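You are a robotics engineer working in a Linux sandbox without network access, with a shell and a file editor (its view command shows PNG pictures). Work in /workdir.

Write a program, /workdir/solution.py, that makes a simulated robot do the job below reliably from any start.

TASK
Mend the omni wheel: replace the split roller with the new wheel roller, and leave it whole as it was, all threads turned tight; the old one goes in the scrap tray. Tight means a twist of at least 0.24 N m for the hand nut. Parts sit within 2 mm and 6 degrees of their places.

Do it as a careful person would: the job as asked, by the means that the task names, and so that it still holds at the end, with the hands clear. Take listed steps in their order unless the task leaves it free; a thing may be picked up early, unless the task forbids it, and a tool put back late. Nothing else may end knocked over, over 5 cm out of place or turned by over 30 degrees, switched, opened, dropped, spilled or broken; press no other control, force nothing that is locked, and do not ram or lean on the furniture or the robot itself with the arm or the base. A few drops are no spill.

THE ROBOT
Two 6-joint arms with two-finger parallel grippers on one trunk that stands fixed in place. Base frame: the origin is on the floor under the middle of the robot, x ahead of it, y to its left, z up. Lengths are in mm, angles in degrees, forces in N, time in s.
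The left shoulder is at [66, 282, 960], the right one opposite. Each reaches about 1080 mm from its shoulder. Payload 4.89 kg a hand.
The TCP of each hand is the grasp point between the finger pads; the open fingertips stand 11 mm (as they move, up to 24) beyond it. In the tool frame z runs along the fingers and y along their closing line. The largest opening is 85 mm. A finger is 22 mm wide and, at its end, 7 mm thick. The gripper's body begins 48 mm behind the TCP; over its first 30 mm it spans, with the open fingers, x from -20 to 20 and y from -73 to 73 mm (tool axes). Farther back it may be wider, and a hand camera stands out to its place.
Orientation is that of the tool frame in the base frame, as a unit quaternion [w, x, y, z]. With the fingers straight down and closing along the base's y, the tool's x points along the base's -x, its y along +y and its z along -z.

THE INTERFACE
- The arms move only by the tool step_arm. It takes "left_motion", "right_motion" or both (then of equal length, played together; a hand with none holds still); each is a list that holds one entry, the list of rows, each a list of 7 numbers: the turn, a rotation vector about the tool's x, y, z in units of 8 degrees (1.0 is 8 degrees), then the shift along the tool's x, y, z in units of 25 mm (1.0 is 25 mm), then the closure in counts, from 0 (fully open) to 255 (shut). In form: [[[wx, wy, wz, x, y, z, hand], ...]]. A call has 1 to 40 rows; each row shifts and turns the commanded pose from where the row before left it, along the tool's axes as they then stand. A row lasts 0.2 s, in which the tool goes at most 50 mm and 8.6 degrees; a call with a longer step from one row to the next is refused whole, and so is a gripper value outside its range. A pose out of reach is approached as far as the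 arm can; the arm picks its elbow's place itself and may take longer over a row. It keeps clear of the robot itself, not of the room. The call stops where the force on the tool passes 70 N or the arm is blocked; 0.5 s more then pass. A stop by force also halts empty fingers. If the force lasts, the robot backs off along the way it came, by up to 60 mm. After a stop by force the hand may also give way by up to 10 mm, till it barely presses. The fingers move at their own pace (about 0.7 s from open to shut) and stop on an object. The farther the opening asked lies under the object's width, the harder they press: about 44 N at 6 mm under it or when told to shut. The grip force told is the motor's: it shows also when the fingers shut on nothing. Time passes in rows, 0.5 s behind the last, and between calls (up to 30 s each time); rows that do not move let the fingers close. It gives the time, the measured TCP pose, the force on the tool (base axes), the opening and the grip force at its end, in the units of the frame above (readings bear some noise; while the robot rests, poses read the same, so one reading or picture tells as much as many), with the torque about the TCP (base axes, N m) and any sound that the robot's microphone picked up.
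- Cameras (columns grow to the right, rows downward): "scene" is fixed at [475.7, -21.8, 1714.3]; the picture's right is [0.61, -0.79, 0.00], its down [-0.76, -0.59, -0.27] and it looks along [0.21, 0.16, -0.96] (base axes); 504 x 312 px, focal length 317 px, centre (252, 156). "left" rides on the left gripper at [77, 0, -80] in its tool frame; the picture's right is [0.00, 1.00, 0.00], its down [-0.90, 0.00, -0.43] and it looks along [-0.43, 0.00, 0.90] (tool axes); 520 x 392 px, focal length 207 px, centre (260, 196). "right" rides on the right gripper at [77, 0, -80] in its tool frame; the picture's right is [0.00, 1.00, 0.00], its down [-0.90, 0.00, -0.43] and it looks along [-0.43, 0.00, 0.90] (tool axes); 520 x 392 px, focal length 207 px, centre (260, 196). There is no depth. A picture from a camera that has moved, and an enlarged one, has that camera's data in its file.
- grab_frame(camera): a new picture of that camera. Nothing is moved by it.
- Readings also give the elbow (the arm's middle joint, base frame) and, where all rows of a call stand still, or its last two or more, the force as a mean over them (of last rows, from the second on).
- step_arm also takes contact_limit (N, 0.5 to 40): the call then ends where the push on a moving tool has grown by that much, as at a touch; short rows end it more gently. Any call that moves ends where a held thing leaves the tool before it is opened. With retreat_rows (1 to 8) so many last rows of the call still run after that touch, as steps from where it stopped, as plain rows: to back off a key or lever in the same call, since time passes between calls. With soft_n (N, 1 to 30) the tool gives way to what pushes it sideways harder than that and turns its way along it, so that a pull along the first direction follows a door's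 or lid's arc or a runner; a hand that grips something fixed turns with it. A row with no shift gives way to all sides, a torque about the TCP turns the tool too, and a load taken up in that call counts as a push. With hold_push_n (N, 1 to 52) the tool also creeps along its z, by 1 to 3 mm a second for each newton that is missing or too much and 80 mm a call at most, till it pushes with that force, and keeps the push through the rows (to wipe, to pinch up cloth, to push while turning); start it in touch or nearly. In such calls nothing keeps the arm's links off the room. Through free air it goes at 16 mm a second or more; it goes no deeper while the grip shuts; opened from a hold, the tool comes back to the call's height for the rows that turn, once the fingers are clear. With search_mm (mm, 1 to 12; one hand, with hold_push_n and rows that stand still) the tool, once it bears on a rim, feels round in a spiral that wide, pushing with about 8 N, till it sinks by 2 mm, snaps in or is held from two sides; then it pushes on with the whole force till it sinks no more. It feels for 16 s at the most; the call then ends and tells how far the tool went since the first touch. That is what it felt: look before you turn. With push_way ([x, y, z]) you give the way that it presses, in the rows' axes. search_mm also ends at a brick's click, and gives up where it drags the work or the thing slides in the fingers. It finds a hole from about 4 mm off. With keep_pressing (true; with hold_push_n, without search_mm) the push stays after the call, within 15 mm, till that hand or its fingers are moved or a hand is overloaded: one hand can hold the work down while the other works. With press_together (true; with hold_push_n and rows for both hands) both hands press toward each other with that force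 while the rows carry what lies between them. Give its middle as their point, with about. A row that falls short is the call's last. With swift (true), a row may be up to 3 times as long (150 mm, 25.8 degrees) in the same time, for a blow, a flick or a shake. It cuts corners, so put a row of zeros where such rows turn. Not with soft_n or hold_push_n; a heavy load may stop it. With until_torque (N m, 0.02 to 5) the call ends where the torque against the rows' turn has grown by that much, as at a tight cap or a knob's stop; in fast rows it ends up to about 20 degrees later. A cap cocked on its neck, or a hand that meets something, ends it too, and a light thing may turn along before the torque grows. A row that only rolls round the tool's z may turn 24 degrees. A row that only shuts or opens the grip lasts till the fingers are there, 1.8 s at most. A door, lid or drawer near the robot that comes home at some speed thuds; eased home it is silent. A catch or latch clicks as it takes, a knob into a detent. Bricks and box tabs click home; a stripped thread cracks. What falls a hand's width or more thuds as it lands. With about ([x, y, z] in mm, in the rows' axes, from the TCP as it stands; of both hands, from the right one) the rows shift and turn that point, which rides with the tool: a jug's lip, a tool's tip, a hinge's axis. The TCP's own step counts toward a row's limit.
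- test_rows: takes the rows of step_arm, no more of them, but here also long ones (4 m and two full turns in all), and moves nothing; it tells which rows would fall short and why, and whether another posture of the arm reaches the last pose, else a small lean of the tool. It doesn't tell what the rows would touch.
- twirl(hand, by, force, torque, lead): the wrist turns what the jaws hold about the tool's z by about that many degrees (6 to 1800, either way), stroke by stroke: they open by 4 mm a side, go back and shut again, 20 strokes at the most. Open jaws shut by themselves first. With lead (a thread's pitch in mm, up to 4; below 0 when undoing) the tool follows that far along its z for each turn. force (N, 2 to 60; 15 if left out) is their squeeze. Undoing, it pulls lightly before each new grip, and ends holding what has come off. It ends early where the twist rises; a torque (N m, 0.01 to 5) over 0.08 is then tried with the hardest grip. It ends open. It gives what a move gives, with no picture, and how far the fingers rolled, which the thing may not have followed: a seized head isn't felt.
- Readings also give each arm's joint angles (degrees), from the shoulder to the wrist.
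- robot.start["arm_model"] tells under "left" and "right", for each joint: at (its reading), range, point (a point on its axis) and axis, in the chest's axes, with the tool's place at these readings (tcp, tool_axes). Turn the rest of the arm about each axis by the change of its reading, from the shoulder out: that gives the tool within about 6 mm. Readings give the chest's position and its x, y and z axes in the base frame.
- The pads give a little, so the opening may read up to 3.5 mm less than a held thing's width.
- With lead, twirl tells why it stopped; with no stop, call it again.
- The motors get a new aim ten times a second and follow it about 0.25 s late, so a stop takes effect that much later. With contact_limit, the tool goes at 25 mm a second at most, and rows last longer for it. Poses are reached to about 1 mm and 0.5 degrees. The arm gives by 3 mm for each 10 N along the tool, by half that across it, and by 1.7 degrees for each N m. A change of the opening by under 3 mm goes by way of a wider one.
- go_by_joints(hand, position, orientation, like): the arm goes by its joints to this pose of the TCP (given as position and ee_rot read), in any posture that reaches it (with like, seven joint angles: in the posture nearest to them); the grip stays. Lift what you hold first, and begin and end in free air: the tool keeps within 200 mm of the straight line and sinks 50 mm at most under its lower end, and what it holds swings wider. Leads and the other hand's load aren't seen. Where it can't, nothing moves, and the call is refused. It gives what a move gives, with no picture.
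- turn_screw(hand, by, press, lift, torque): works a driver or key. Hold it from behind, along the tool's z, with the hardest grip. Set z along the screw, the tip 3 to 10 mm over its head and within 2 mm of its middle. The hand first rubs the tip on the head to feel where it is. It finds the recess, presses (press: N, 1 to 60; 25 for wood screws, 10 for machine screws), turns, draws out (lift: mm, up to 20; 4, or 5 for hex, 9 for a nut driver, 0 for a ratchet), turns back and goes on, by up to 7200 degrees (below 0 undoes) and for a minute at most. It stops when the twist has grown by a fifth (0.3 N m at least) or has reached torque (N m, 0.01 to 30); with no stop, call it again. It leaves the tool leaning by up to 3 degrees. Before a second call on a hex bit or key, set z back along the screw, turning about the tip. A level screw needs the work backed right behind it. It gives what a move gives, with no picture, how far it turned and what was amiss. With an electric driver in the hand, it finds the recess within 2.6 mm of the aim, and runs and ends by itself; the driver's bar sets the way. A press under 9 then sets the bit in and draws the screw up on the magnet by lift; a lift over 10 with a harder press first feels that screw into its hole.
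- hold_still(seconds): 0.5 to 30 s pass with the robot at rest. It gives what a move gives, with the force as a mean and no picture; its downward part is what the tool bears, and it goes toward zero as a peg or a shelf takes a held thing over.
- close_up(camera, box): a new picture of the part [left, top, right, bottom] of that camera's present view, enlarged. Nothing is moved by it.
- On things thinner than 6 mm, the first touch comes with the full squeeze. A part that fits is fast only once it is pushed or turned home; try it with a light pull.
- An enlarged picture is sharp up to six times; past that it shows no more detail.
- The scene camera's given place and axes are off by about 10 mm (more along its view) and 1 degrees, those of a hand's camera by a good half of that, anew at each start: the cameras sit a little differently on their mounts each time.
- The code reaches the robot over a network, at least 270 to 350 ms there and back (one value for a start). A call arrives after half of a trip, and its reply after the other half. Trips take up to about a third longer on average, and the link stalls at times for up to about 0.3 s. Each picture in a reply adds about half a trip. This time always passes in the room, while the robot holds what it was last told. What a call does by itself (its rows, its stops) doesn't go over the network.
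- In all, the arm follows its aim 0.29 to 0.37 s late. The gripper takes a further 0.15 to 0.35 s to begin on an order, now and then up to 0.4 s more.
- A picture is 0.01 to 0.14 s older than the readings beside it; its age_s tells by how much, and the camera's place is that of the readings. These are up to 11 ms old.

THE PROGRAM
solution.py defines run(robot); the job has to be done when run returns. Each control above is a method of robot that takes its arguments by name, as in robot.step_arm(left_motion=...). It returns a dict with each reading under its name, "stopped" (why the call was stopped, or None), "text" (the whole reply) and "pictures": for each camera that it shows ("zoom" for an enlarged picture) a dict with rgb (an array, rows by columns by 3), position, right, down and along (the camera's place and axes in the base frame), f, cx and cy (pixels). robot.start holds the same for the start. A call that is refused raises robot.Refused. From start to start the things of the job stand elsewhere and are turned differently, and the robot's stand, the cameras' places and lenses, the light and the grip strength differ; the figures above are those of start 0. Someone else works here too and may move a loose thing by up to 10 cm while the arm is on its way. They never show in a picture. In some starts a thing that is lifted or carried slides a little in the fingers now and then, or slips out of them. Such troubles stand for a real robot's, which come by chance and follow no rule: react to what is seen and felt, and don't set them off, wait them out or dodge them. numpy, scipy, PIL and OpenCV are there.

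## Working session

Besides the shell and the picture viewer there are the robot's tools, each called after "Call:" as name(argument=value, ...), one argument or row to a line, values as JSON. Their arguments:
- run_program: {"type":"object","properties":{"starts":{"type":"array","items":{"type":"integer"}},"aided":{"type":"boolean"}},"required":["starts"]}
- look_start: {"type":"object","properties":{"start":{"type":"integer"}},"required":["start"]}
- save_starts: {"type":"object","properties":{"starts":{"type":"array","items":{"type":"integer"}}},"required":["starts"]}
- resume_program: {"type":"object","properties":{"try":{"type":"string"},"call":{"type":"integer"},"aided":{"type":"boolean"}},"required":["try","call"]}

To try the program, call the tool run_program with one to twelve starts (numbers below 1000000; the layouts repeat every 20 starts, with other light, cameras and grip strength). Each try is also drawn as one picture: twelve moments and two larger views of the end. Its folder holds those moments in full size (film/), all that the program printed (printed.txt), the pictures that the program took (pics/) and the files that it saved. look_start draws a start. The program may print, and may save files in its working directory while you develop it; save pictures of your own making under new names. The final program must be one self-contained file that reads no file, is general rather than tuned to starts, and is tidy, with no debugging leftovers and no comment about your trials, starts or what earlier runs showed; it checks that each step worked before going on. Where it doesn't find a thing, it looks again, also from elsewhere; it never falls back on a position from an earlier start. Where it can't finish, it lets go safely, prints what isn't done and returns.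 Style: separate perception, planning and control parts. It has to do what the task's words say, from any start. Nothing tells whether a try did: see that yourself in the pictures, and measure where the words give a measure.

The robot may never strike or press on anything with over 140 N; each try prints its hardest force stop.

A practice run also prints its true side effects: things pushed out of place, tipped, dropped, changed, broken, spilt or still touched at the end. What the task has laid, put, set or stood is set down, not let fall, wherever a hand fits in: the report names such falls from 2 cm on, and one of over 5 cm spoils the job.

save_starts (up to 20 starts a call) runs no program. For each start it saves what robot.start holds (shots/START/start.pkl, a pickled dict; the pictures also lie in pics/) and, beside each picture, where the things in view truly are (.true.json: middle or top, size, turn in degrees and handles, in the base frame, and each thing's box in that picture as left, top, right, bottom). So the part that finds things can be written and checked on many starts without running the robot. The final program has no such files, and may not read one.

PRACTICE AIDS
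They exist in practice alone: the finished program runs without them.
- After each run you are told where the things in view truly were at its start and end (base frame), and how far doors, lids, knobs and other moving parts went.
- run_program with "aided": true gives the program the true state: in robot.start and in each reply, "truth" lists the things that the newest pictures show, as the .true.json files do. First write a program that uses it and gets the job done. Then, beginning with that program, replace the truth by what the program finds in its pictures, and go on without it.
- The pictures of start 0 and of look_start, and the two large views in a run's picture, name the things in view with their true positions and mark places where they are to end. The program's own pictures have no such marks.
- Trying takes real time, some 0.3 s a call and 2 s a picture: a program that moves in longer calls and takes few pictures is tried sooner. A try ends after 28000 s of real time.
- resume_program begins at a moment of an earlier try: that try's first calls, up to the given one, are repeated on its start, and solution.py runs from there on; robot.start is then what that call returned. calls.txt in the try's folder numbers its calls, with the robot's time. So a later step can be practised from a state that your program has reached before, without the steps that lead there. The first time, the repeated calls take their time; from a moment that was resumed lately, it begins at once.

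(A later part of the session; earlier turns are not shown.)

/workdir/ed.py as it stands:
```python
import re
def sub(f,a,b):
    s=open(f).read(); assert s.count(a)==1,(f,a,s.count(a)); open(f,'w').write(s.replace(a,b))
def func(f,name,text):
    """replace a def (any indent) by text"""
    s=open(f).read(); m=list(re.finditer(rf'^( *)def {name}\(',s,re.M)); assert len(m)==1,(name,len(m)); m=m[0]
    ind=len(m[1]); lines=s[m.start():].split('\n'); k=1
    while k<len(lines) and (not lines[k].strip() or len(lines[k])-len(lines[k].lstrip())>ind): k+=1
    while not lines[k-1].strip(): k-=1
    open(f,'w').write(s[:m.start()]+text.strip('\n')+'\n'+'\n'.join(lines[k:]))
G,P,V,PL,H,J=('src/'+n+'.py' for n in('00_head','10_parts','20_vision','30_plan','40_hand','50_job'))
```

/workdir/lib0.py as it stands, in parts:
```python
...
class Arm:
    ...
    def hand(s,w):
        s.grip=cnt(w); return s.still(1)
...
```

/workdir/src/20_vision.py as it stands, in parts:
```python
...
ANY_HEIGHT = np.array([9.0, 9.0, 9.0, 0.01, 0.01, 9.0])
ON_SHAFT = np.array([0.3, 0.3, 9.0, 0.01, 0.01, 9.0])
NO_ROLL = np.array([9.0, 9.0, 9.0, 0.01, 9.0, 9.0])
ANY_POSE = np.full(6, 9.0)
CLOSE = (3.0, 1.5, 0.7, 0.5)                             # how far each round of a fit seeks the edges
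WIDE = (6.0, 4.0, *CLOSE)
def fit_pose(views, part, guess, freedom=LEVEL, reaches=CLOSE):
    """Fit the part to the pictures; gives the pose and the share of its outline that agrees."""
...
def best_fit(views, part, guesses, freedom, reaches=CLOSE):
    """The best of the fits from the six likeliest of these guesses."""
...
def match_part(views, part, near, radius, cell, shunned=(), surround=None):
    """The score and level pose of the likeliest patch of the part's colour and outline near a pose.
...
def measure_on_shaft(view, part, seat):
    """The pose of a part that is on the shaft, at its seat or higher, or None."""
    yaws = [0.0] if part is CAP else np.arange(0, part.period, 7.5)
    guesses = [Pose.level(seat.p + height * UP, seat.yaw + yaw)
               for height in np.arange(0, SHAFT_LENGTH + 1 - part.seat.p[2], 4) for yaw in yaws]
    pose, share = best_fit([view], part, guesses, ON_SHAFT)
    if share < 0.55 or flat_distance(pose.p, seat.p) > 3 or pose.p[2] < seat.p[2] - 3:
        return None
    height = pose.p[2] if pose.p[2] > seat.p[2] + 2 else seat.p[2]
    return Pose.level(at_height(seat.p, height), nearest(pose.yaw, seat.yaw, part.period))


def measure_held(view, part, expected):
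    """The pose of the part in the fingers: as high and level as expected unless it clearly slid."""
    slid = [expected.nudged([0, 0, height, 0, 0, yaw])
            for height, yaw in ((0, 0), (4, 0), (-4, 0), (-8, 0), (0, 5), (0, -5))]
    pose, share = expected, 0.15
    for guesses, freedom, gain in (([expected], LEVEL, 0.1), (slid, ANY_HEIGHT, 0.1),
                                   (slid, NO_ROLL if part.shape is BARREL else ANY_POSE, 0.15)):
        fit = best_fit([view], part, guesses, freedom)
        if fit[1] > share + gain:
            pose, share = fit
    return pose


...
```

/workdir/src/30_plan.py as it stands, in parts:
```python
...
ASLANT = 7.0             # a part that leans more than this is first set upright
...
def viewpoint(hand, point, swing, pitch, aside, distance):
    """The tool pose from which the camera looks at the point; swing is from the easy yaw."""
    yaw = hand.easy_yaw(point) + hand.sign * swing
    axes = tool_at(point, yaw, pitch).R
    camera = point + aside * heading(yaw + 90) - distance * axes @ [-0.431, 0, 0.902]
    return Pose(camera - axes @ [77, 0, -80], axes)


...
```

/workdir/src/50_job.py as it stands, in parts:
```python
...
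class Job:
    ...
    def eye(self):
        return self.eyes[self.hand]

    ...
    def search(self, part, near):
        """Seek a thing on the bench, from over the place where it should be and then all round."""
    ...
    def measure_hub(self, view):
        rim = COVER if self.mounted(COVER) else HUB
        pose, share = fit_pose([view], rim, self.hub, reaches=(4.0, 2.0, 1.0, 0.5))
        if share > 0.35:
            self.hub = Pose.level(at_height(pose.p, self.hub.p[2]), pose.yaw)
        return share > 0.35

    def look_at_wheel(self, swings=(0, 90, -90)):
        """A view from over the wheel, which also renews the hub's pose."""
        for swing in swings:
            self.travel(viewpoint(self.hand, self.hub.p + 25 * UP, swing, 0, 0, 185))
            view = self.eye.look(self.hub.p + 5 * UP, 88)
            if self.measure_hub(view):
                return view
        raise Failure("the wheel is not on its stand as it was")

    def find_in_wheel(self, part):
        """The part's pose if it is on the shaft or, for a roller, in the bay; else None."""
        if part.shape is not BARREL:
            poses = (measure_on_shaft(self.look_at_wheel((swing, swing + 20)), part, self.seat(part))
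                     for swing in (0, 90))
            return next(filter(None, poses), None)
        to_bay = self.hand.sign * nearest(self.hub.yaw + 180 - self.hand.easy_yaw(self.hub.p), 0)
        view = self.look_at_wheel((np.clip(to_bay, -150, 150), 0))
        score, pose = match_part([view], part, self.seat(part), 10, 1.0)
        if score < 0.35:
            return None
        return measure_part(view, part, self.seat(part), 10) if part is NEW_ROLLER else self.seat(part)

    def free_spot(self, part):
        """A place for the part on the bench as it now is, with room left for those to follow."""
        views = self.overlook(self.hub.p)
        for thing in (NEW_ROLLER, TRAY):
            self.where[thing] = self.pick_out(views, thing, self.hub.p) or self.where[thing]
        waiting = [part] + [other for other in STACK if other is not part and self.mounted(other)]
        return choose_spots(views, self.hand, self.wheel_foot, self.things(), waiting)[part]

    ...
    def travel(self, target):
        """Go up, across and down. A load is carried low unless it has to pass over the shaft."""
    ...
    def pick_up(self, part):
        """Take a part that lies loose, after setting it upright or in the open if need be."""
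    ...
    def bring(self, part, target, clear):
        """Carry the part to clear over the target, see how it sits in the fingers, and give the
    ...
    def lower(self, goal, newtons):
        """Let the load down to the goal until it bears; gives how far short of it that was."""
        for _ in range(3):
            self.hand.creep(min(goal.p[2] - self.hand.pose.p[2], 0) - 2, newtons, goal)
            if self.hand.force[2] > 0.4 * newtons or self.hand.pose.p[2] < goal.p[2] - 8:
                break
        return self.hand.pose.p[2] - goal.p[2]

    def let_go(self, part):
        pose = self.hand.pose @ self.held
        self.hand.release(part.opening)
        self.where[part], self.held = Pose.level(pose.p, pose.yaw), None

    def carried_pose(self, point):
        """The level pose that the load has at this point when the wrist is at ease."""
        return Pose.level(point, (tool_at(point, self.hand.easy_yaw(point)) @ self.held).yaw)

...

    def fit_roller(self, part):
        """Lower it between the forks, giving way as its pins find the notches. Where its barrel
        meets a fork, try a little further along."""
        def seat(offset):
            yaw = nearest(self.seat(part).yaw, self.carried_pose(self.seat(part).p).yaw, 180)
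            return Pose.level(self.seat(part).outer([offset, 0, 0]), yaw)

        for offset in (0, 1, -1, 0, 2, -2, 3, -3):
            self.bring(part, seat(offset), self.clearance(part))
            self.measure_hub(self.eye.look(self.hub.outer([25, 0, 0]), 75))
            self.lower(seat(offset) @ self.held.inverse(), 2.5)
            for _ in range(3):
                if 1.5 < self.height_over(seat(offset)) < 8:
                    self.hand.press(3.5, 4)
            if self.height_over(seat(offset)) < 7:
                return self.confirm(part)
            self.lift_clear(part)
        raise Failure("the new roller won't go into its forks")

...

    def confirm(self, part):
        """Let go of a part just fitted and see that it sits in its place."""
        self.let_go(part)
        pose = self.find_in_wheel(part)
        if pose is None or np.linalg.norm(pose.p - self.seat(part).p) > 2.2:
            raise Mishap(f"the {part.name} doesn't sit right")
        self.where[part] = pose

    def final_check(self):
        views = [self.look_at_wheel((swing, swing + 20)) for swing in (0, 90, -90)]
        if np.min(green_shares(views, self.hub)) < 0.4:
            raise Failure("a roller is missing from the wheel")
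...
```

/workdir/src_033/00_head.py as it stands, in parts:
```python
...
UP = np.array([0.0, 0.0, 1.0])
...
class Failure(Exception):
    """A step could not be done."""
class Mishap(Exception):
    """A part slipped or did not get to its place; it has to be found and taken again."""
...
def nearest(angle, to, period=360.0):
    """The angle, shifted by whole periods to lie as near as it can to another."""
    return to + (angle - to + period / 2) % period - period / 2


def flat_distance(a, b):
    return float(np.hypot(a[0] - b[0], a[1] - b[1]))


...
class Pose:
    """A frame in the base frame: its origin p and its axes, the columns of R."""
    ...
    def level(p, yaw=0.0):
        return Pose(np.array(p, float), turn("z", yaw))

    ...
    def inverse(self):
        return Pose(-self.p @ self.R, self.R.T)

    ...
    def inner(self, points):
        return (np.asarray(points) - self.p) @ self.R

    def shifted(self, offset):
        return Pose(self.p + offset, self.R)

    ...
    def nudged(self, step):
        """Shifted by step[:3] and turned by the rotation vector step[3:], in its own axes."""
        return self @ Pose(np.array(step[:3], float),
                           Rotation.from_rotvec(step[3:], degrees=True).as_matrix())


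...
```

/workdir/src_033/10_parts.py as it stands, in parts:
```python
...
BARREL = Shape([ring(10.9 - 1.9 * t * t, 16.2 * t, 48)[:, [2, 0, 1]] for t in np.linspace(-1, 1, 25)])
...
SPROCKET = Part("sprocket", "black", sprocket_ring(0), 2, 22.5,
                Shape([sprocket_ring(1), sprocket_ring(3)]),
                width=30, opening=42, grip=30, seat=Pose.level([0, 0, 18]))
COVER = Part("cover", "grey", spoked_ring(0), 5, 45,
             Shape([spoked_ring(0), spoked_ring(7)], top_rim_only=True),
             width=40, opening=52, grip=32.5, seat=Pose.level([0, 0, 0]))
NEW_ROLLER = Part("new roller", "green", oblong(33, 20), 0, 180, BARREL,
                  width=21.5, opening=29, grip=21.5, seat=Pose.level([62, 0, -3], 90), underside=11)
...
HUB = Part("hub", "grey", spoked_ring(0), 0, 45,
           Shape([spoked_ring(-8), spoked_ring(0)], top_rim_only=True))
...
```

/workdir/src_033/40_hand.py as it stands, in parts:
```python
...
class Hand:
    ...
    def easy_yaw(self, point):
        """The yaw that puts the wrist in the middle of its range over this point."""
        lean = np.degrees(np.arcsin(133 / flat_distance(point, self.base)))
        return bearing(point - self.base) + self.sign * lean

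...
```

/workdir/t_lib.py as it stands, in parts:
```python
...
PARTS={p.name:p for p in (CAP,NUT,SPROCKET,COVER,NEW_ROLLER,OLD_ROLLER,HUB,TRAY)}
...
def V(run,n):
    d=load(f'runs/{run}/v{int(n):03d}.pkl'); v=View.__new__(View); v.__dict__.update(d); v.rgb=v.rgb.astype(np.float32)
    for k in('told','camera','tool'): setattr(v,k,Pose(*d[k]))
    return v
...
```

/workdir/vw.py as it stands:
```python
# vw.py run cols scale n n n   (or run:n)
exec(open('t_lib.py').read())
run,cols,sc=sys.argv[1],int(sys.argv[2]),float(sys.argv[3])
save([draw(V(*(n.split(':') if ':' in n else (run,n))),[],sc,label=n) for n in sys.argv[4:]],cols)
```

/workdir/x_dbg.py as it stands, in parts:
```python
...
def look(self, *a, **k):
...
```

```bash
cd /workdir && grep -h "@ view" runs/036_start113/log.txt | tail -18 | cut -c1-120;  grep -h "@ view" runs/036_start115/log.txt | sed -n '37,50p' | cut -c1-120
```

```text
 194  472.0         @ view 37 [ 379.78 -284.29  739.9 ] 130 TRUE scrap tray [384.0, -285.0, 753.0] y150.0 t0
 196  477.1         @ view 38 [ 711.11 -398.45  756.9 ] 47.29 TRUE wheel roller [711.0, -401.0, 757.0] y-143.0 t15
 208  500.3   @ view 39 
 210  505.4       @ view 40 [ 544.9  -324.52  771.9 ] 88 TRUE wheel hub [545.0, -325.0, 789.0] y-178.0 t0
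 212  507.6         @ view 41 [ 544.97 -324.59  771.9 ] 88 TRUE wheel hub [545.0, -325.0, 789.0] y-178.0 t0
 223  531.8   @ view 42 
 225  536.9       @ view 43 [ 545.17 -324.61  771.9 ] 88 TRUE wheel hub [545.0, -325.0, 789.0] y-178.0 t0
 227  539.2         @ view 44 [ 545.1  -324.77  771.9 ] 88 TRUE wheel hub [545.0, -325.0, 789.0] y-178.0 t0
 236  558.4       @ view 45 [ 500.   -282.65  792.3 ] 33.29 HELD wheel roller intool [-0.3 -0.3 17.2] y-133.0 t8
 238  561.2       @ view 46 [ 499.57 -282.09  791.91] 33.29 HELD wheel roller intool [-0.1 -0.3 17.8] y-133.0 t3
 239  561.2     @ view 47 [ 526.85 -307.57  766.9 ] 75 HELD wheel roller intool [-0.1 -0.3 17.8] y-133.0 t3
 244  576.0       @ view 48 [ 499.46 -282.4   791.96] 33.29 HELD wheel roller intool [ 0.2 -0.2 17.8] y-133.0 t2
 245  576.0     @ view 49 [ 526.74 -307.01  766.9 ] 75 HELD wheel roller intool [ 0.2 -0.2 17.8] y-133.0 t2
 251  596.2           @ view 50 [ 545.14 -324.13  771.9 ] 88 TRUE wheel hub [545.0, -325.0, 789.0] y-178.0 t0
 253  600.8         @ view 51 [ 472.71 -472.93  739.89] 98.65 TRUE wheel cover [473.0, -473.0, 749.0] y161.0 t0
 263  622.5   @ view 52 
 265  624.5       @ view 53 [ 545.13 -324.79  771.9 ] 88 TRUE wheel hub [545.0, -325.0, 789.0] y-178.0 t0
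 267  627.0       @ view 54 [ 545.13 -324.79  771.9 ] 88 TRUE wheel hub [545.0, -325.0, 789.0] y-178.0 t0
 194  466.7         @ view 37 [526.52 -62.32 739.7 ] 130 TRUE scrap tray [528.0, -64.0, 753.0] y-154.0 t0
 196  471.4         @ view 38 [548.85 193.51 756.7 ] 47.29 TRUE wheel roller [549.0, 193.0, 757.0] y-148.0 t15
 208  495.2   @ view 39 
 210  500.3       @ view 40 [615.37  84.68 771.7 ] 88 TRUE wheel hub [615.0, 85.0, 789.0] y-133.0 t0
 212  502.6         @ view 41 [615.34  84.72 771.7 ] 88 TRUE wheel hub [615.0, 85.0, 789.0] y-133.0 t0
 223  526.0   @ view 42 
 225  531.1       @ view 43 [615.18  84.56 771.7 ] 88 TRUE wheel hub [615.0, 85.0, 789.0] y-133.0 t0
 227  533.4         @ view 44 [615.39  84.99 771.7 ] 88 TRUE wheel hub [615.0, 85.0, 789.0] y-133.0 t0
 236  552.5       @ view 45 [552.35  82.61 791.5 ] 33.29 HELD wheel roller intool [ 0.7  0.  14.3] y92.0 t26
 238  555.2       @ view 46 [553.58  82.78 791.66] 33.29 HELD wheel roller intool [ 0.3  0.4 14.3] y91.0 t26
 239  555.2     @ view 47 [590.44  84.01 766.7 ] 75 HELD wheel roller intool [ 0.3  0.4 14.3] y91.0 t26
 247  578.6           @ view 48 [615.14  84.4  771.7 ] 88 TRUE wheel hub [615.0, 85.0, 789.0] y-137.0 t0
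 249  580.7   @ view 49 
 251  582.8       @ view 50 [615.34  84.57 771.7 ] 88 TRUE wheel hub [615.0, 85.0, 789.0] y-137.0 t0
```

```bash
cd /workdir && python vw.py 036_start115 4 0.75 39 40 45 48 036_start113:52 036_start113:53 036_start119:55 036_start117:78
```

```text
(no output)
```

View /workdir/v/a.png

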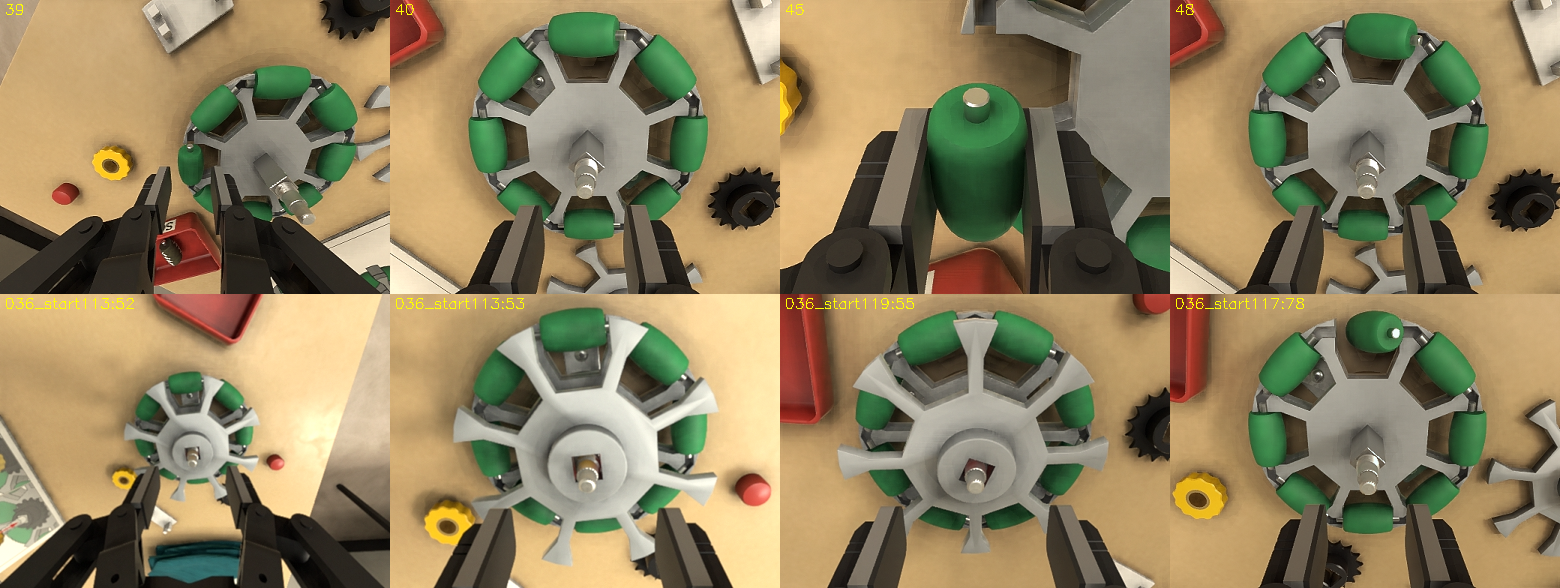

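```bash
cd /workdir && cat > t33.py <<'EOF'
from t_lib import *
HANG=np.array([0.3,0.3,9,9,9,9.])
for run,ns,hub in (('036_start113',(53,54),([545.13,-324.79,766.9],-178+45)),('036_start116',(54,55),([580,49.3,766.8],-133+45)),('036_start119',(55,56),([544.3,85,767.2],-134+45))):
    for n in ns:
        try: v=V(run,n)
        except Exception as e: print(run,n,'none'); continue
        t=[t for t in v.truth if t['name']=='wheel cover']
        seat=Pose.level(*hub)
        guesses=[Pose.level(seat.p+h*UP,seat.yaw+y) for h in np.arange(0,59,4) for y in np.arange(0,45,7.5)]
        p,s=best_fit([v],COVER,guesses,ON_SHAFT)
        p2,s2=fit_pose([v],COVER,p,HANG,WIDE)
        p3,s3=best_fit([v],COVER,guesses,HANG,WIDE)
        print(run,n,t and (t[0]['centre'],t[0]['tilt']),'|',p.p,round(s,2),'|',p2.p,round(p2.tilt,1),round(s2,2),'|',p3.p,round(p3.tilt,1),round(s3,2), 'hubfit',round(fit_pose([v],COVER,seat,reaches=(4,2,1,.5))[1],2))
EOF
python t33.py; for r in 020 021 022 034 035 036; do python ev.py $r | tr '|' '\n' | grep SLID | grep -v roller | head -8; done | head -40;  for r in 020 021 022; do python ev.py $r | tr '|' '\n' | grep "SLID.*roller" ; done | head -30
```

```text
036_start113 53 ([545.0, -325.0, 800.0], 4) | [ 544.78 -324.53  789.45] 0.45 | [ 545.06 -324.48  791.01] 3.6 0.96 | [ 545.09 -324.49  790.97] 3.7 0.96 hubfit 0.22
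036_start113 54 ([545.0, -325.0, 800.0], 4) | [ 545.05 -324.31  789.47] 0.52 | [ 545.31 -324.28  791.07] 3.5 0.94 | [ 545.32 -324.3   791.05] 3.5 0.94 hubfit 0.2
036_start116 54 ([579.0, 50.0, 800.0], 5) | [579.91  49.43 788.76] 0.53 | [580.13  49.23 791.01] 4.7 0.94 | [580.14  49.22 790.99] 4.7 0.94 hubfit 0.2
036_start116 55 ([579.0, 50.0, 800.0], 5) | [579.97  49.07 789.87] 0.43 | [580.05  49.35 790.95] 4.7 0.91 | [580.05  49.35 790.95] 4.7 0.91 hubfit 0.21
036_start119 55 ([545.0, 85.0, 801.0], 7) | [544.1   84.97 789.19] 0.33 | [543.86  85.   791.93] 6.6 0.79 | [543.88  84.99 791.9 ] 6.6 0.79 hubfit 0.24
036_start119 56 ([545.0, 85.0, 801.0], 7) | [544.15  84.96 789.32] 0.26 | [543.86  85.13 791.85] 6.7 0.81 | [543.88  85.13 791.83] 6.7 0.81 hubfit 0.22
start70 T=0.46 166:SLID wheel cover [-0.3  0.  25.9] t0 
 168:SLID wheel cover [ 0.4  0.  26.1] t0
start71 T=0.54 216:SLID wheel cover [ 0.6 -0.1 25.1] t0
start78 T=0.57 168:SLID wheel cover [-1.2  0.3 21.8] t0
 159:SLID hand nut [-0.2  0.  23.3] t1 
 161:SLID hand nut [-1.  -0.3 23.3] t1 
start104 T=0.05 143:SLID drive sprocket [ 0.2 -0.4 20. ] t0 
 410:SLID hand nut [ 0.2  0.2 14.3] t0 
 412:SLID hand nut [ 0.   0.1 14.8] t1 
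 380:SLID hand nut [-0.3 -0.4 13.9] t0 
 382:SLID hand nut [-0.1  0.2 13.3] t0 
 509:SLID hub cap [ 0.7 -0.4 17.3] t0 
 220:SLID hand nut [ 1.  -0.  17.8] t0 
start118 T=0.50 127:SLID hand nut [-0.3 -0.1 21.9] t1 
 129:SLID hand nut [-0.8  0.3 22.1] t1 
 203:SLID wheel roller [ 0.3 -0.4 19. ] t15 
 204:SLID wheel roller [ 0.3 -0.4 19. ] t15
start43 T=0.44 185:SLID split roller [-0.2  0.3 18.6] t23 
 187:SLID split roller [-1.1 -0.2 18.4] t17 
 202:SLID wheel roller [-0.5  0.4 18.9] t14 
 203:SLID wheel roller [-0.5  0.4 18.9] t14
 197:SLID split roller [-0.4  0.1 19.7] t20 
 199:SLID split roller [-0.3 -0.5 19.8] t13 
 213:SLID wheel roller [-0.1 -0.1 18.2] t15 
 214:SLID wheel roller [-0.1 -0.1 18.2] t15
start45 T=0.45 184:SLID split roller [ 0.1  0.7 19.3] t22 
 186:SLID split roller [-0.4  0.6 19.4] t16 
 202:SLID wheel roller [ 0.9 -0.5 19.6] t14 
 203:SLID wheel roller [ 0.9 -0.5 19.6] t14
start46 T=0.48 204:SLID wheel roller [-0.1  0.2 18.5] t15 
 205:SLID wheel roller [-0.1  0.2 18.5] t15
start47 T=0.39 186:SLID split roller [-0.6 -0.4 19.3] t13 
 200:SLID wheel roller [-0.5 -0.2 18.6] t15 
 201:SLID wheel roller [-0.5 -0.2 18.6] t15
 216:SLID split roller [ 0.2  0.2 18.5] t19 
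 218:SLID split roller [ 0.5  0.3 18. ] t12 
 236:SLID wheel roller [ 0.7 -0.3 18.5] t15 
 237:SLID wheel roller [-0.3 -0.2 18.5] t15
start49 T=0.52 189:SLID split roller [ 1.1 -0.3 19.4] t24 
 191:SLID split roller [ 0.8 -0.6 19.6] t18 
 207:SLID wheel roller [-0.1 -0.4 18. ] t15 
 208:SLID wheel roller [-0.1 -0.4 18. ] t15
 197:SLID split roller [-0.5  0.1 19.6] t19 
 214:SLID wheel roller [-0.2  0.1 18.4] t15 
 215:SLID wheel roller [-0.2  0.1 18.4] t15 
```

```bash
cd /workdir && cp -r src src_036 && cat > e15.py <<'EOF'
from ed import *
sub(V, '''ON_SHAFT = np.array([0.3, 0.3, 9.0, 0.01, 0.01, 9.0])
''', '''ON_SHAFT = np.array([0.3, 0.3, 9.0, 0.01, 0.01, 9.0])
HANGING = np.array([0.3, 0.3, 9.0, 9.0, 9.0, 9.0])
''')
sub(V, '''    pose, share = best_fit([view], part, guesses, ON_SHAFT)
''', '''    pose, share = best_fit([view], part, guesses, ON_SHAFT)
    if share < 0.55 and part in (COVER, SPROCKET):
        pose, share = fit_pose([view], part, pose, HANGING, WIDE if part is COVER else CLOSE)
''')
sub(V, '''def measure_held(view''', '''def measure_in_bay(views, seat):
    """The pose of the new roller in its bay, where it may lie with one end up on a fork; or None."""
    guesses = [seat.nudged([0, 0, abs(pitch) / 3, 0, pitch, 0]) for pitch in (0, 10, -10, 20, -20)]
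    pose, share = best_fit(views, NEW_ROLLER, guesses, NO_ROLL)
    return pose if share > 0.4 else None


def measure_held(view''')
func(J, 'look_at_wheel', '''    def look_at_wheel(self, swings=(0, 90, -90)):
        """A view from over the wheel. It renews the hub's pose, unless the cover hangs high and hides it."""
        for swing in swings:
            self.travel(viewpoint(self.hand, self.hub.p + 25 * UP, swing, 0, 0, 185))
            view = self.eye.look(self.hub.p + 5 * UP, 88)
            if self.measure_hub(view) or measure_on_shaft(view, COVER, self.seat(COVER)):
                return view
        raise Failure("the wheel is not on its stand as it was")

    def look_at_bay(self, aside=0):
        """A view of the wheel from over the split roller's bay, or from that many degrees further round."""
        swing = self.hand.sign * nearest(self.hub.yaw + 180 - self.hand.easy_yaw(self.hub.p), 0)
        return self.look_at_wheel((np.clip(swing - np.copysign(aside, swing), -150, 150), 0))
''')
func(J, 'find_in_wheel', '''    def find_in_wheel(self, part):
        """The part's pose if it is on the shaft, or its seat if it is a roller in the bay; else None."""
        if part.shape is BARREL:
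            score, _ = match_part([self.look_at_bay()], part, self.seat(part), 10, 1.0)
            return self.seat(part) if score > 0.35 else None
        poses = (measure_on_shaft(self.look_at_wheel((swing, swing + 20)), part, self.seat(part))
                 for swing in (0, 90))
        return next(filter(None, poses), None)
''')
func(J, 'confirm', '''    def confirm(self, part):
        """Let go of a part just fitted and see that it sits in its place."""
        self.let_go(part)
        if part is NEW_ROLLER:
            pose = measure_in_bay([self.look_at_bay(), self.look_at_bay(90)], self.seat(part))
        else:
            pose = self.find_in_wheel(part)
        if pose is None or np.linalg.norm(pose.p - self.seat(part).p) > 2.2:
            raise Mishap(f"the {part.name} doesn't sit right")
        self.where[part] = Pose.level(pose.p, pose.yaw)
''')
sub(J, '''    def fit_roller(self, part):
''', '''    def straighten(self, roller):
        """A roller that sits askew in the fingers is laid on the bench, where it lies level, and taken anew."""
        target = self.carried_pose(self.free_spot(roller) + roller.underside * UP)
        self.travel((target @ self.held.inverse()).shifted(25 * UP))
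        self.lower(target @ self.held.inverse(), 3)
        self.let_go(roller)
        self.where[roller] = target
        self.pick_up(roller)

    def fit_roller(self, part):
''')
sub(J, '''        for offset in (0, 1, -1, 0, 2, -2, 3, -3):
            self.bring(part''', '''        had_fallen = flat_distance(self.where[part].p, self.hub.p) < HUB.radius
        for attempt, offset in enumerate((0, 1, -1, 2, -2, 0, 1, -1, 3, -3)):
            if attempt == 5 or (attempt == 0 and had_fallen):
                self.straighten(part)
            self.bring(part''')
EOF
python e15.py && cat > t34.py <<'EOF'
from t_lib import *
import collections
# measure_on_shaft regression + roller bay checks
cnt=collections.Counter()
for d in sorted(glob.glob('runs/03[1-6]_start*')+glob.glob('runs/022_start6*')):
    run=d[5:]
    for l in open(d+'/log.txt'):
        m=re.search(r'< measure_on_shaft view(\d+) (cover|sprocket) <\[(.*?)\] y(\S+) t\S+> => (None|<\[(.*?)\])',l)
        if m and m[5]=='None':
            v=V(run,m[1]); part=PARTS[m[2]]; seat=Pose.level(np.array(m[3].split(),float),float(m[4]))
            r=measure_on_shaft(v,part,seat); cnt[m[2],r is None]+=1
            if r is not None: print(run,m[1],m[2],r.p,[ (t['centre'],t['tilt']) for t in v.truth if t['name'] in('wheel cover','drive sprocket')])
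print(cnt)
for d in sorted(glob.glob('runs/03[456]_start*')):
    run=d[5:]
    for l in open(d+'/log.txt'):
        m=re.search(r'< match_part \(view(\d+)\) new roller <\[(.*?)\] y(\S+) t\S+> 10 1.00 => \((\S+),',l)
        if m:
            v=V(run,m[1]); seat=Pose.level(np.array(m[2].split(),float),float(m[3]))
            t=min((t for t in v.truth if t['name']=='wheel roller'),key=lambda t:np.linalg.norm(t['centre']-seat.p))
            off=np.linalg.norm(t['centre']-seat.p)
            if off<25 and (off>1.8 or float(m[4])<0.6):
                r=measure_in_bay([v],seat)
                print(run,m[1],'score',m[4],'true',(t['centre']-seat.p).round(0),t['tilt'],'fit',r and ((r.p-seat.p).round(1),round(r.tilt)))
EOF
python t34.py
```

```text
Counter({('sprocket', True): 64})
034_start107 38 score 0.72 true [ -8.   3. -13.] 60 fit None
034_start107 38 score 0.72 true [ -8.   3. -13.] 60 fit None
034_start107 55 score 0.73 true [ -8.   4. -13.] 60 fit None
034_start107 55 score 0.73 true [ -8.   4. -13.] 60 fit None
034_start107 72 score 0.72 true [ -8.   4. -13.] 60 fit None
034_start107 72 score 0.72 true [ -8.   4. -13.] 60 fit None
034_start107 89 score 0.73 true [ -8.   4. -13.] 60 fit None
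034_start107 89 score 0.73 true [ -8.   4. -13.] 60 fit None
034_start107 106 score 0.73 true [ -8.   3. -13.] 60 fit None
034_start107 106 score 0.73 true [ -8.   3. -13.] 60 fit None
034_start108 39 score 0.95 true [-2.  0.  7.] 69 fit (array([-2.3,  0.6,  6.3]), 21)
034_start108 39 score 0.95 true [-2.  0.  7.] 69 fit (array([-2.3,  0.6,  6.3]), 21)
034_start108 40 score 0.95 true [-2.  0.  7.] 69 fit (array([-2.4,  0.7,  6.6]), 21)
034_start108 40 score 0.95 true [-2.  0.  7.] 69 fit (array([-2.4,  0.7,  6.6]), 21)
035_start111 37 score 0.62 true [13. -1. -2.] 93 fit None
035_start111 37 score 0.62 true [13. -1. -2.] 93 fit None
035_start111 57 score 0.63 true [13. -1. -2.] 93 fit None
035_start111 57 score 0.63 true [13. -1. -2.] 93 fit None
035_start111 77 score 0.62 true [13. -0. -2.] 93 fit None
035_start111 77 score 0.62 true [13. -0. -2.] 93 fit None
035_start111 97 score 0.62 true [13. -1. -2.] 93 fit None
035_start111 97 score 0.62 true [13. -1. -2.] 93 fit None
035_start111 117 score 0.63 true [13. -1. -2.] 93 fit None
035_start111 117 score 0.63 true [13. -1. -2.] 93 fit None
036_start112 40 score 0.96 true [-0.  1.  4.] 11 fit (array([-0.1,  0.7,  2.6]), 14)
036_start112 40 score 0.96 true [-0.  1.  4.] 11 fit (array([-0.1,  0.7,  2.6]), 14)
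036_start112 41 score 0.96 true [-0.  1.  4.] 11 fit (array([-0.2,  0.7,  2.9]), 14)
036_start112 41 score 0.96 true [-0.  1.  4.] 11 fit (array([-0.2,  0.7,  2.9]), 14)
036_start112 43 score 0.97 true [1. 1. 7.] 31 fit (array([1.3, 1. , 6. ]), 14)
036_start112 43 score 0.97 true [1. 1. 7.] 31 fit (array([1.3, 1. , 6. ]), 14)
036_start112 44 score 0.97 true [1. 1. 7.] 31 fit (array([1.5, 0.9, 5.7]), 15)
036_start112 44 score 0.97 true [1. 1. 7.] 31 fit (array([1.5, 0.9, 5.7]), 15)
036_start112 46 score 0.96 true [1. 1. 6.] 30 fit (array([1.3, 1. , 5.6]), 14)
036_start112 46 score 0.96 true [1. 1. 6.] 30 fit (array([1.3, 1. , 5.6]), 14)
036_start112 47 score 0.96 true [1. 1. 6.] 30 fit (array([1.3, 1. , 5.6]), 15)
036_start112 47 score 0.96 true [1. 1. 6.] 30 fit (array([1.3, 1. , 5.6]), 15)
036_start113 40 score 0.96 true [0. 0. 4.] 17 fit (array([0.6, 0.6, 2.2]), 13)
036_start113 40 score 0.96 true [0. 0. 4.] 17 fit (array([0.6, 0.6, 2.2]), 13)
036_start113 41 score 0.96 true [0. 0. 4.] 17 fit (array([0.6, 0.5, 2.2]), 14)
036_start113 41 score 0.96 true [0. 0. 4.] 17 fit (array([0.6, 0.5, 2.2]), 14)
036_start113 43 score 0.96 true [0. 0. 4.] 8 fit (array([0.8, 0.4, 2.5]), 12)
036_start113 43 score 0.96 true [0. 0. 4.] 8 fit (array([0.8, 0.4, 2.5]), 12)
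036_start113 44 score 0.96 true [0. 0. 4.] 8 fit (array([0.8, 0.3, 2.3]), 13)
036_start113 44 score 0.96 true [0. 0. 4.] 8 fit (array([0.8, 0.3, 2.3]), 13)
036_start114 40 score 0.96 true [0. 1. 6.] 21 fit (array([0.2, 0.7, 7. ]), 22)
036_start114 40 score 0.96 true [0. 1. 6.] 21 fit (array([0.2, 0.7, 7. ]), 22)
036_start114 41 score 0.96 true [0. 0. 6.] 21 fit (array([0.3, 0.7, 6.5]), 22)
036_start114 41 score 0.96 true [0. 0. 6.] 21 fit (array([0.3, 0.7, 6.5]), 22)
036_start114 43 score 0.96 true [0. 0. 6.] 21 fit (array([0.1, 0.1, 6.9]), 22)
036_start114 43 score 0.96 true [0. 0. 6.] 21 fit (array([0.1, 0.1, 6.9]), 22)
036_start114 44 score 0.96 true [0. 1. 6.] 21 fit (array([0.1, 0. , 7.1]), 22)
036_start114 44 score 0.96 true [0. 1. 6.] 21 fit (array([0.1, 0. , 7.1]), 22)
036_start115 40 score 0.96 true [-0. -1.  6.] 16 fit (array([-0.1, -0.9,  7.1]), 22)
036_start115 40 score 0.96 true [-0. -1.  6.] 16 fit (array([-0.1, -0.9,  7.1]), 22)
036_start115 41 score 0.95 true [-0. -0.  6.] 16 fit (array([-0.1, -1. ,  7.1]), 22)
036_start115 41 score 0.95 true [-0. -0.  6.] 16 fit (array([-0.1, -1. ,  7.1]), 22)
036_start115 43 score 0.96 true [-0.  0.  6.] 28 fit (array([-0. , -0.3,  7.5]), 23)
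036_start115 43 score 0.96 true [-0.  0.  6.] 28 fit (array([-0. , -0.3,  7.5]), 23)
036_start115 44 score 0.96 true [-0.  0.  6.] 28 fit (array([ 0. , -0.3,  7.3]), 23)
036_start115 44 score 0.96 true [-0.  0.  6.] 28 fit (array([ 0. , -0.3,  7.3]), 23)
036_start115 48 score 0.94 true [-0.  3.  5.] 34 fit (array([0.2, 3.2, 5.7]), 28)
036_start115 48 score 0.94 true [-0.  3.  5.] 34 fit (array([0.2, 3.2, 5.7]), 28)
036_start115 50 score 0.94 true [-0.  3.  5.] 34 fit (array([0.2, 3.1, 6. ]), 29)
036_start115 50 score 0.94 true [-0.  3.  5.] 34 fit (array([0.2, 3.1, 6. ]), 29)
036_start115 51 score 0.93 true [-0.  3.  5.] 34 fit (array([0.2, 3.2, 5.8]), 28)
036_start115 51 score 0.93 true [-0.  3.  5.] 34 fit (array([0.2, 3.2, 5.8]), 28)
036_start115 53 score 0.76 true [-1.  1. -5.] 56 fit (array([ 0.1,  1.1, -5.8]), 53)
036_start115 53 score 0.76 true [-1.  1. -5.] 56 fit (array([ 0.1,  1.1, -5.8]), 53)
036_start115 57 score 0.75 true [-0.  1. -5.] 56 fit (array([ 0.1,  1.1, -5.7]), 53)
036_start115 57 score 0.75 true [-0.  1. -5.] 56 fit (array([ 0.1,  1.1, -5.7]), 53)
036_start115 59 score 0.76 true [-0.  1. -5.] 56 fit (array([ 0.1,  1.1, -5.5]), 53)
036_start115 59 score 0.76 true [-0.  1. -5.] 56 fit (array([ 0.1,  1.1, -5.5]), 53)
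036_start117 70 score 0.97 true [ 0. -1.  6.] 20 fit (array([ 0. , -0.7,  6.7]), 23)
036_start117 70 score 0.97 true [ 0. -1.  6.] 20 fit (array([ 0. , -0.7,  6.7]), 23)
036_start117 71 score 0.97 true [ 0. -1.  6.] 20 fit (array([ 0. , -0.7,  6.7]), 23)
036_start117 71 score 0.97 true [ 0. -1.  6.] 20 fit (array([ 0. , -0.7,  6.7]), 23)
036_start117 73 score 0.97 true [-1. -1.  6.] 17 fit (array([-0.6, -0.8,  6.9]), 23)
036_start117 73 score 0.97 true [-1. -1.  6.] 17 fit (array([-0.6, -0.8,  6.9]), 23)
036_start117 74 score 0.96 true [-1. -1.  6.] 17 fit (array([-0.5, -0.7,  6.6]), 23)
036_start117 74 score 0.96 true [-1. -1.  6.] 17 fit (array([-0.5, -0.7,  6.6]), 23)
036_start117 78 score 0.71 true [ 0.  3. -4.] 61 fit (array([ 0.7,  3.3, -4.5]), 60)
036_start117 78 score 0.71 true [ 0.  3. -4.] 61 fit (array([ 0.7,  3.3, -4.5]), 60)
036_start117 80 score 0.71 true [ 0.  3. -4.] 61 fit (array([ 0.7,  3.3, -5. ]), 60)
036_start117 80 score 0.71 true [ 0.  3. -4.] 61 fit (array([ 0.7,  3.3, -5. ]), 60)
036_start117 101 score 0.71 true [ 0.  3. -4.] 61 fit (array([ 0.7,  3.3, -4.6]), 60)
036_start117 101 score 0.71 true [ 0.  3. -4.] 61 fit (array([ 0.7,  3.3, -4.6]), 60)
036_start117 122 score 0.71 true [ 0.  3. -4.] 61 fit (array([ 0.6,  3.3, -4.7]), 60)
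036_start117 122 score 0.71 true [ 0.  3. -4.] 61 fit (array([ 0.6,  3.3, -4.7]), 60)
036_start118 41 score 0.96 true [ 0. -0.  6.] 20 fit (array([ 0. , -0.6,  7. ]), 23)
036_start118 41 score 0.96 true [ 0. -0.  6.] 20 fit (array([ 0. , -0.6,  7. ]), 23)
036_start118 42 score 0.96 true [ 0. -1.  6.] 20 fit (array([ 0. , -0.6,  7. ]), 23)
036_start118 42 score 0.96 true [ 0. -1.  6.] 20 fit (array([ 0. , -0.6,  7. ]), 23)
036_start118 44 score 0.96 true [-0. -1.  6.] 20 fit (array([-0.1, -0.9,  7. ]), 23)
036_start118 44 score 0.96 true [-0. -1.  6.] 20 fit (array([-0.1, -0.9,  7. ]), 23)
036_start118 45 score 0.96 true [ 0. -2.  6.] 20 fit (array([-0.1, -0.9,  7.1]), 24)
036_start118 45 score 0.96 true [ 0. -2.  6.] 20 fit (array([-0.1, -0.9,  7.1]), 24)
036_start119 40 score 0.97 true [ 1. -2.  4.] 16 fit (array([ 0.4, -0.8,  2.9]), 13)
036_start119 40 score 0.97 true [ 1. -2.  4.] 16 fit (array([ 0.4, -0.8,  2.9]), 13)
036_start119 41 score 0.97 true [ 1. -1.  4.] 16 fit (array([ 0.3, -0.8,  3. ]), 13)
036_start119 41 score 0.97 true [ 1. -1.  4.] 16 fit (array([ 0.3, -0.8,  3. ]), 13)
036_start119 43 score 0.97 true [ 1. -2.  6.] 17 fit (array([ 0.5, -1. ,  5.7]), 19)
036_start119 43 score 0.97 true [ 1. -2.  6.] 17 fit (array([ 0.5, -1. ,  5.7]), 19)
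036_start119 44 score 0.97 true [ 1. -2.  6.] 17 fit (array([ 0.4, -1. ,  5.8]), 19)
036_start119 44 score 0.97 true [ 1. -2.  6.] 17 fit (array([ 0.4, -1. ,  5.8]), 19)
```

```bash
cd /workdir && cat > e16.py <<'EOF'
from ed import *
func(V, 'measure_in_bay', '''def measure_in_bay(view, seat):
    """The pose of the new roller in its bay, where it may lie with one end up on a fork; or None."""
    guesses = [seat.nudged([0, 0, abs(pitch) / 3, 0, pitch, 0]) for pitch in (0, 10, -10, 20, -20)]
    pose, share = best_fit([view], NEW_ROLLER, guesses, NO_ROLL)
    return pose if share > 0.4 and match_part([view], NEW_ROLLER, seat, 10, 1.0)[0] > 0.35 else None
''')
func(J, 'look_at_bay', '''    def look_at_bay(self):
        swing = self.hand.sign * nearest(self.hub.yaw + 180 - self.hand.easy_yaw(self.hub.p), 0)
        return self.look_at_wheel((np.clip(swing, -150, 150), 0))
''')
func(J, 'find_in_wheel', '''    def find_in_wheel(self, part):
        """The part's pose if it is on the shaft, or its seat if it is a roller in the bay; else None."""
        if part.shape is not BARREL:
            poses = (measure_on_shaft(self.look_at_wheel((swing, swing + 20)), part, self.seat(part))
                     for swing in (0, 90))
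            return next(filter(None, poses), None)
        view, seat = self.look_at_bay(), self.seat(part)
        if part is NEW_ROLLER:
            return seat if measure_in_bay(view, seat) else None
        return seat if match_part([view], part, seat, 10, 1.0)[0] > 0.35 else None
''')
func(J, 'confirm', '''    def confirm(self, part):
        """Let go of a part just fitted and see that it sits in its place."""
        self.let_go(part)
        pose = (measure_in_bay(self.look_at_bay(), self.seat(part)) if part is NEW_ROLLER
                else self.find_in_wheel(part))
        if pose is None or pose.tilt > ASLANT or np.linalg.norm(pose.p - self.seat(part).p) > 3:
            raise Mishap(f"the {part.name} doesn't sit right")
        self.where[part] = pose
''')
EOF
python e16.py && cat > t35.py <<'EOF'
from t_lib import *
rows=[]
for d in sorted(glob.glob('runs/02[0-2]_start*')+glob.glob('runs/03[3-6]_start*')):
    run=d[5:]; seen=set()
    for l in open(d+'/log.txt'):
        m=re.search(r'< match_part \(view(\d+)\) new roller <\[(.*?)\] y(\S+) t\S+> 10 1.00 => \((\S+),',l)
        if m and m[1] not in seen:
            seen.add(m[1])
            try: v=V(run,m[1])
            except Exception: continue
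            seat=Pose.level(np.array(m[2].split(),float),float(m[3]))
            if not v.truth: continue
            t=min((t for t in v.truth if t['name']=='wheel roller'),key=lambda t:np.linalg.norm(t['centre']-seat.p))
            off=np.linalg.norm(t['centre']-seat.p)
            r=measure_in_bay(v,seat)
            if off<1.9:
                if r is None: print('NONE',run,m[1]); continue
                rows.append([*seat.inner(r.p),r.tilt,np.linalg.norm(r.p-seat.p)])
            elif off>25 and r is not None: print('FALSE',run,m[1])
rows=np.array(rows); print(len(rows),'x y z tilt dist\n',rows.min(0),'\n',rows.mean(0),'\n',rows.max(0),'\n',rows.std(0))
EOF
python t35.py
```

```text
47 x y z tilt dist
 [-0.71 -0.32 -0.88 10.41  0.14] 
 [-0.06  0.07 -0.02 12.52  0.56] 
 [ 0.59  0.58  1.42 14.53  1.43] 
 [0.25 0.24 0.52 1.13 0.29]
```

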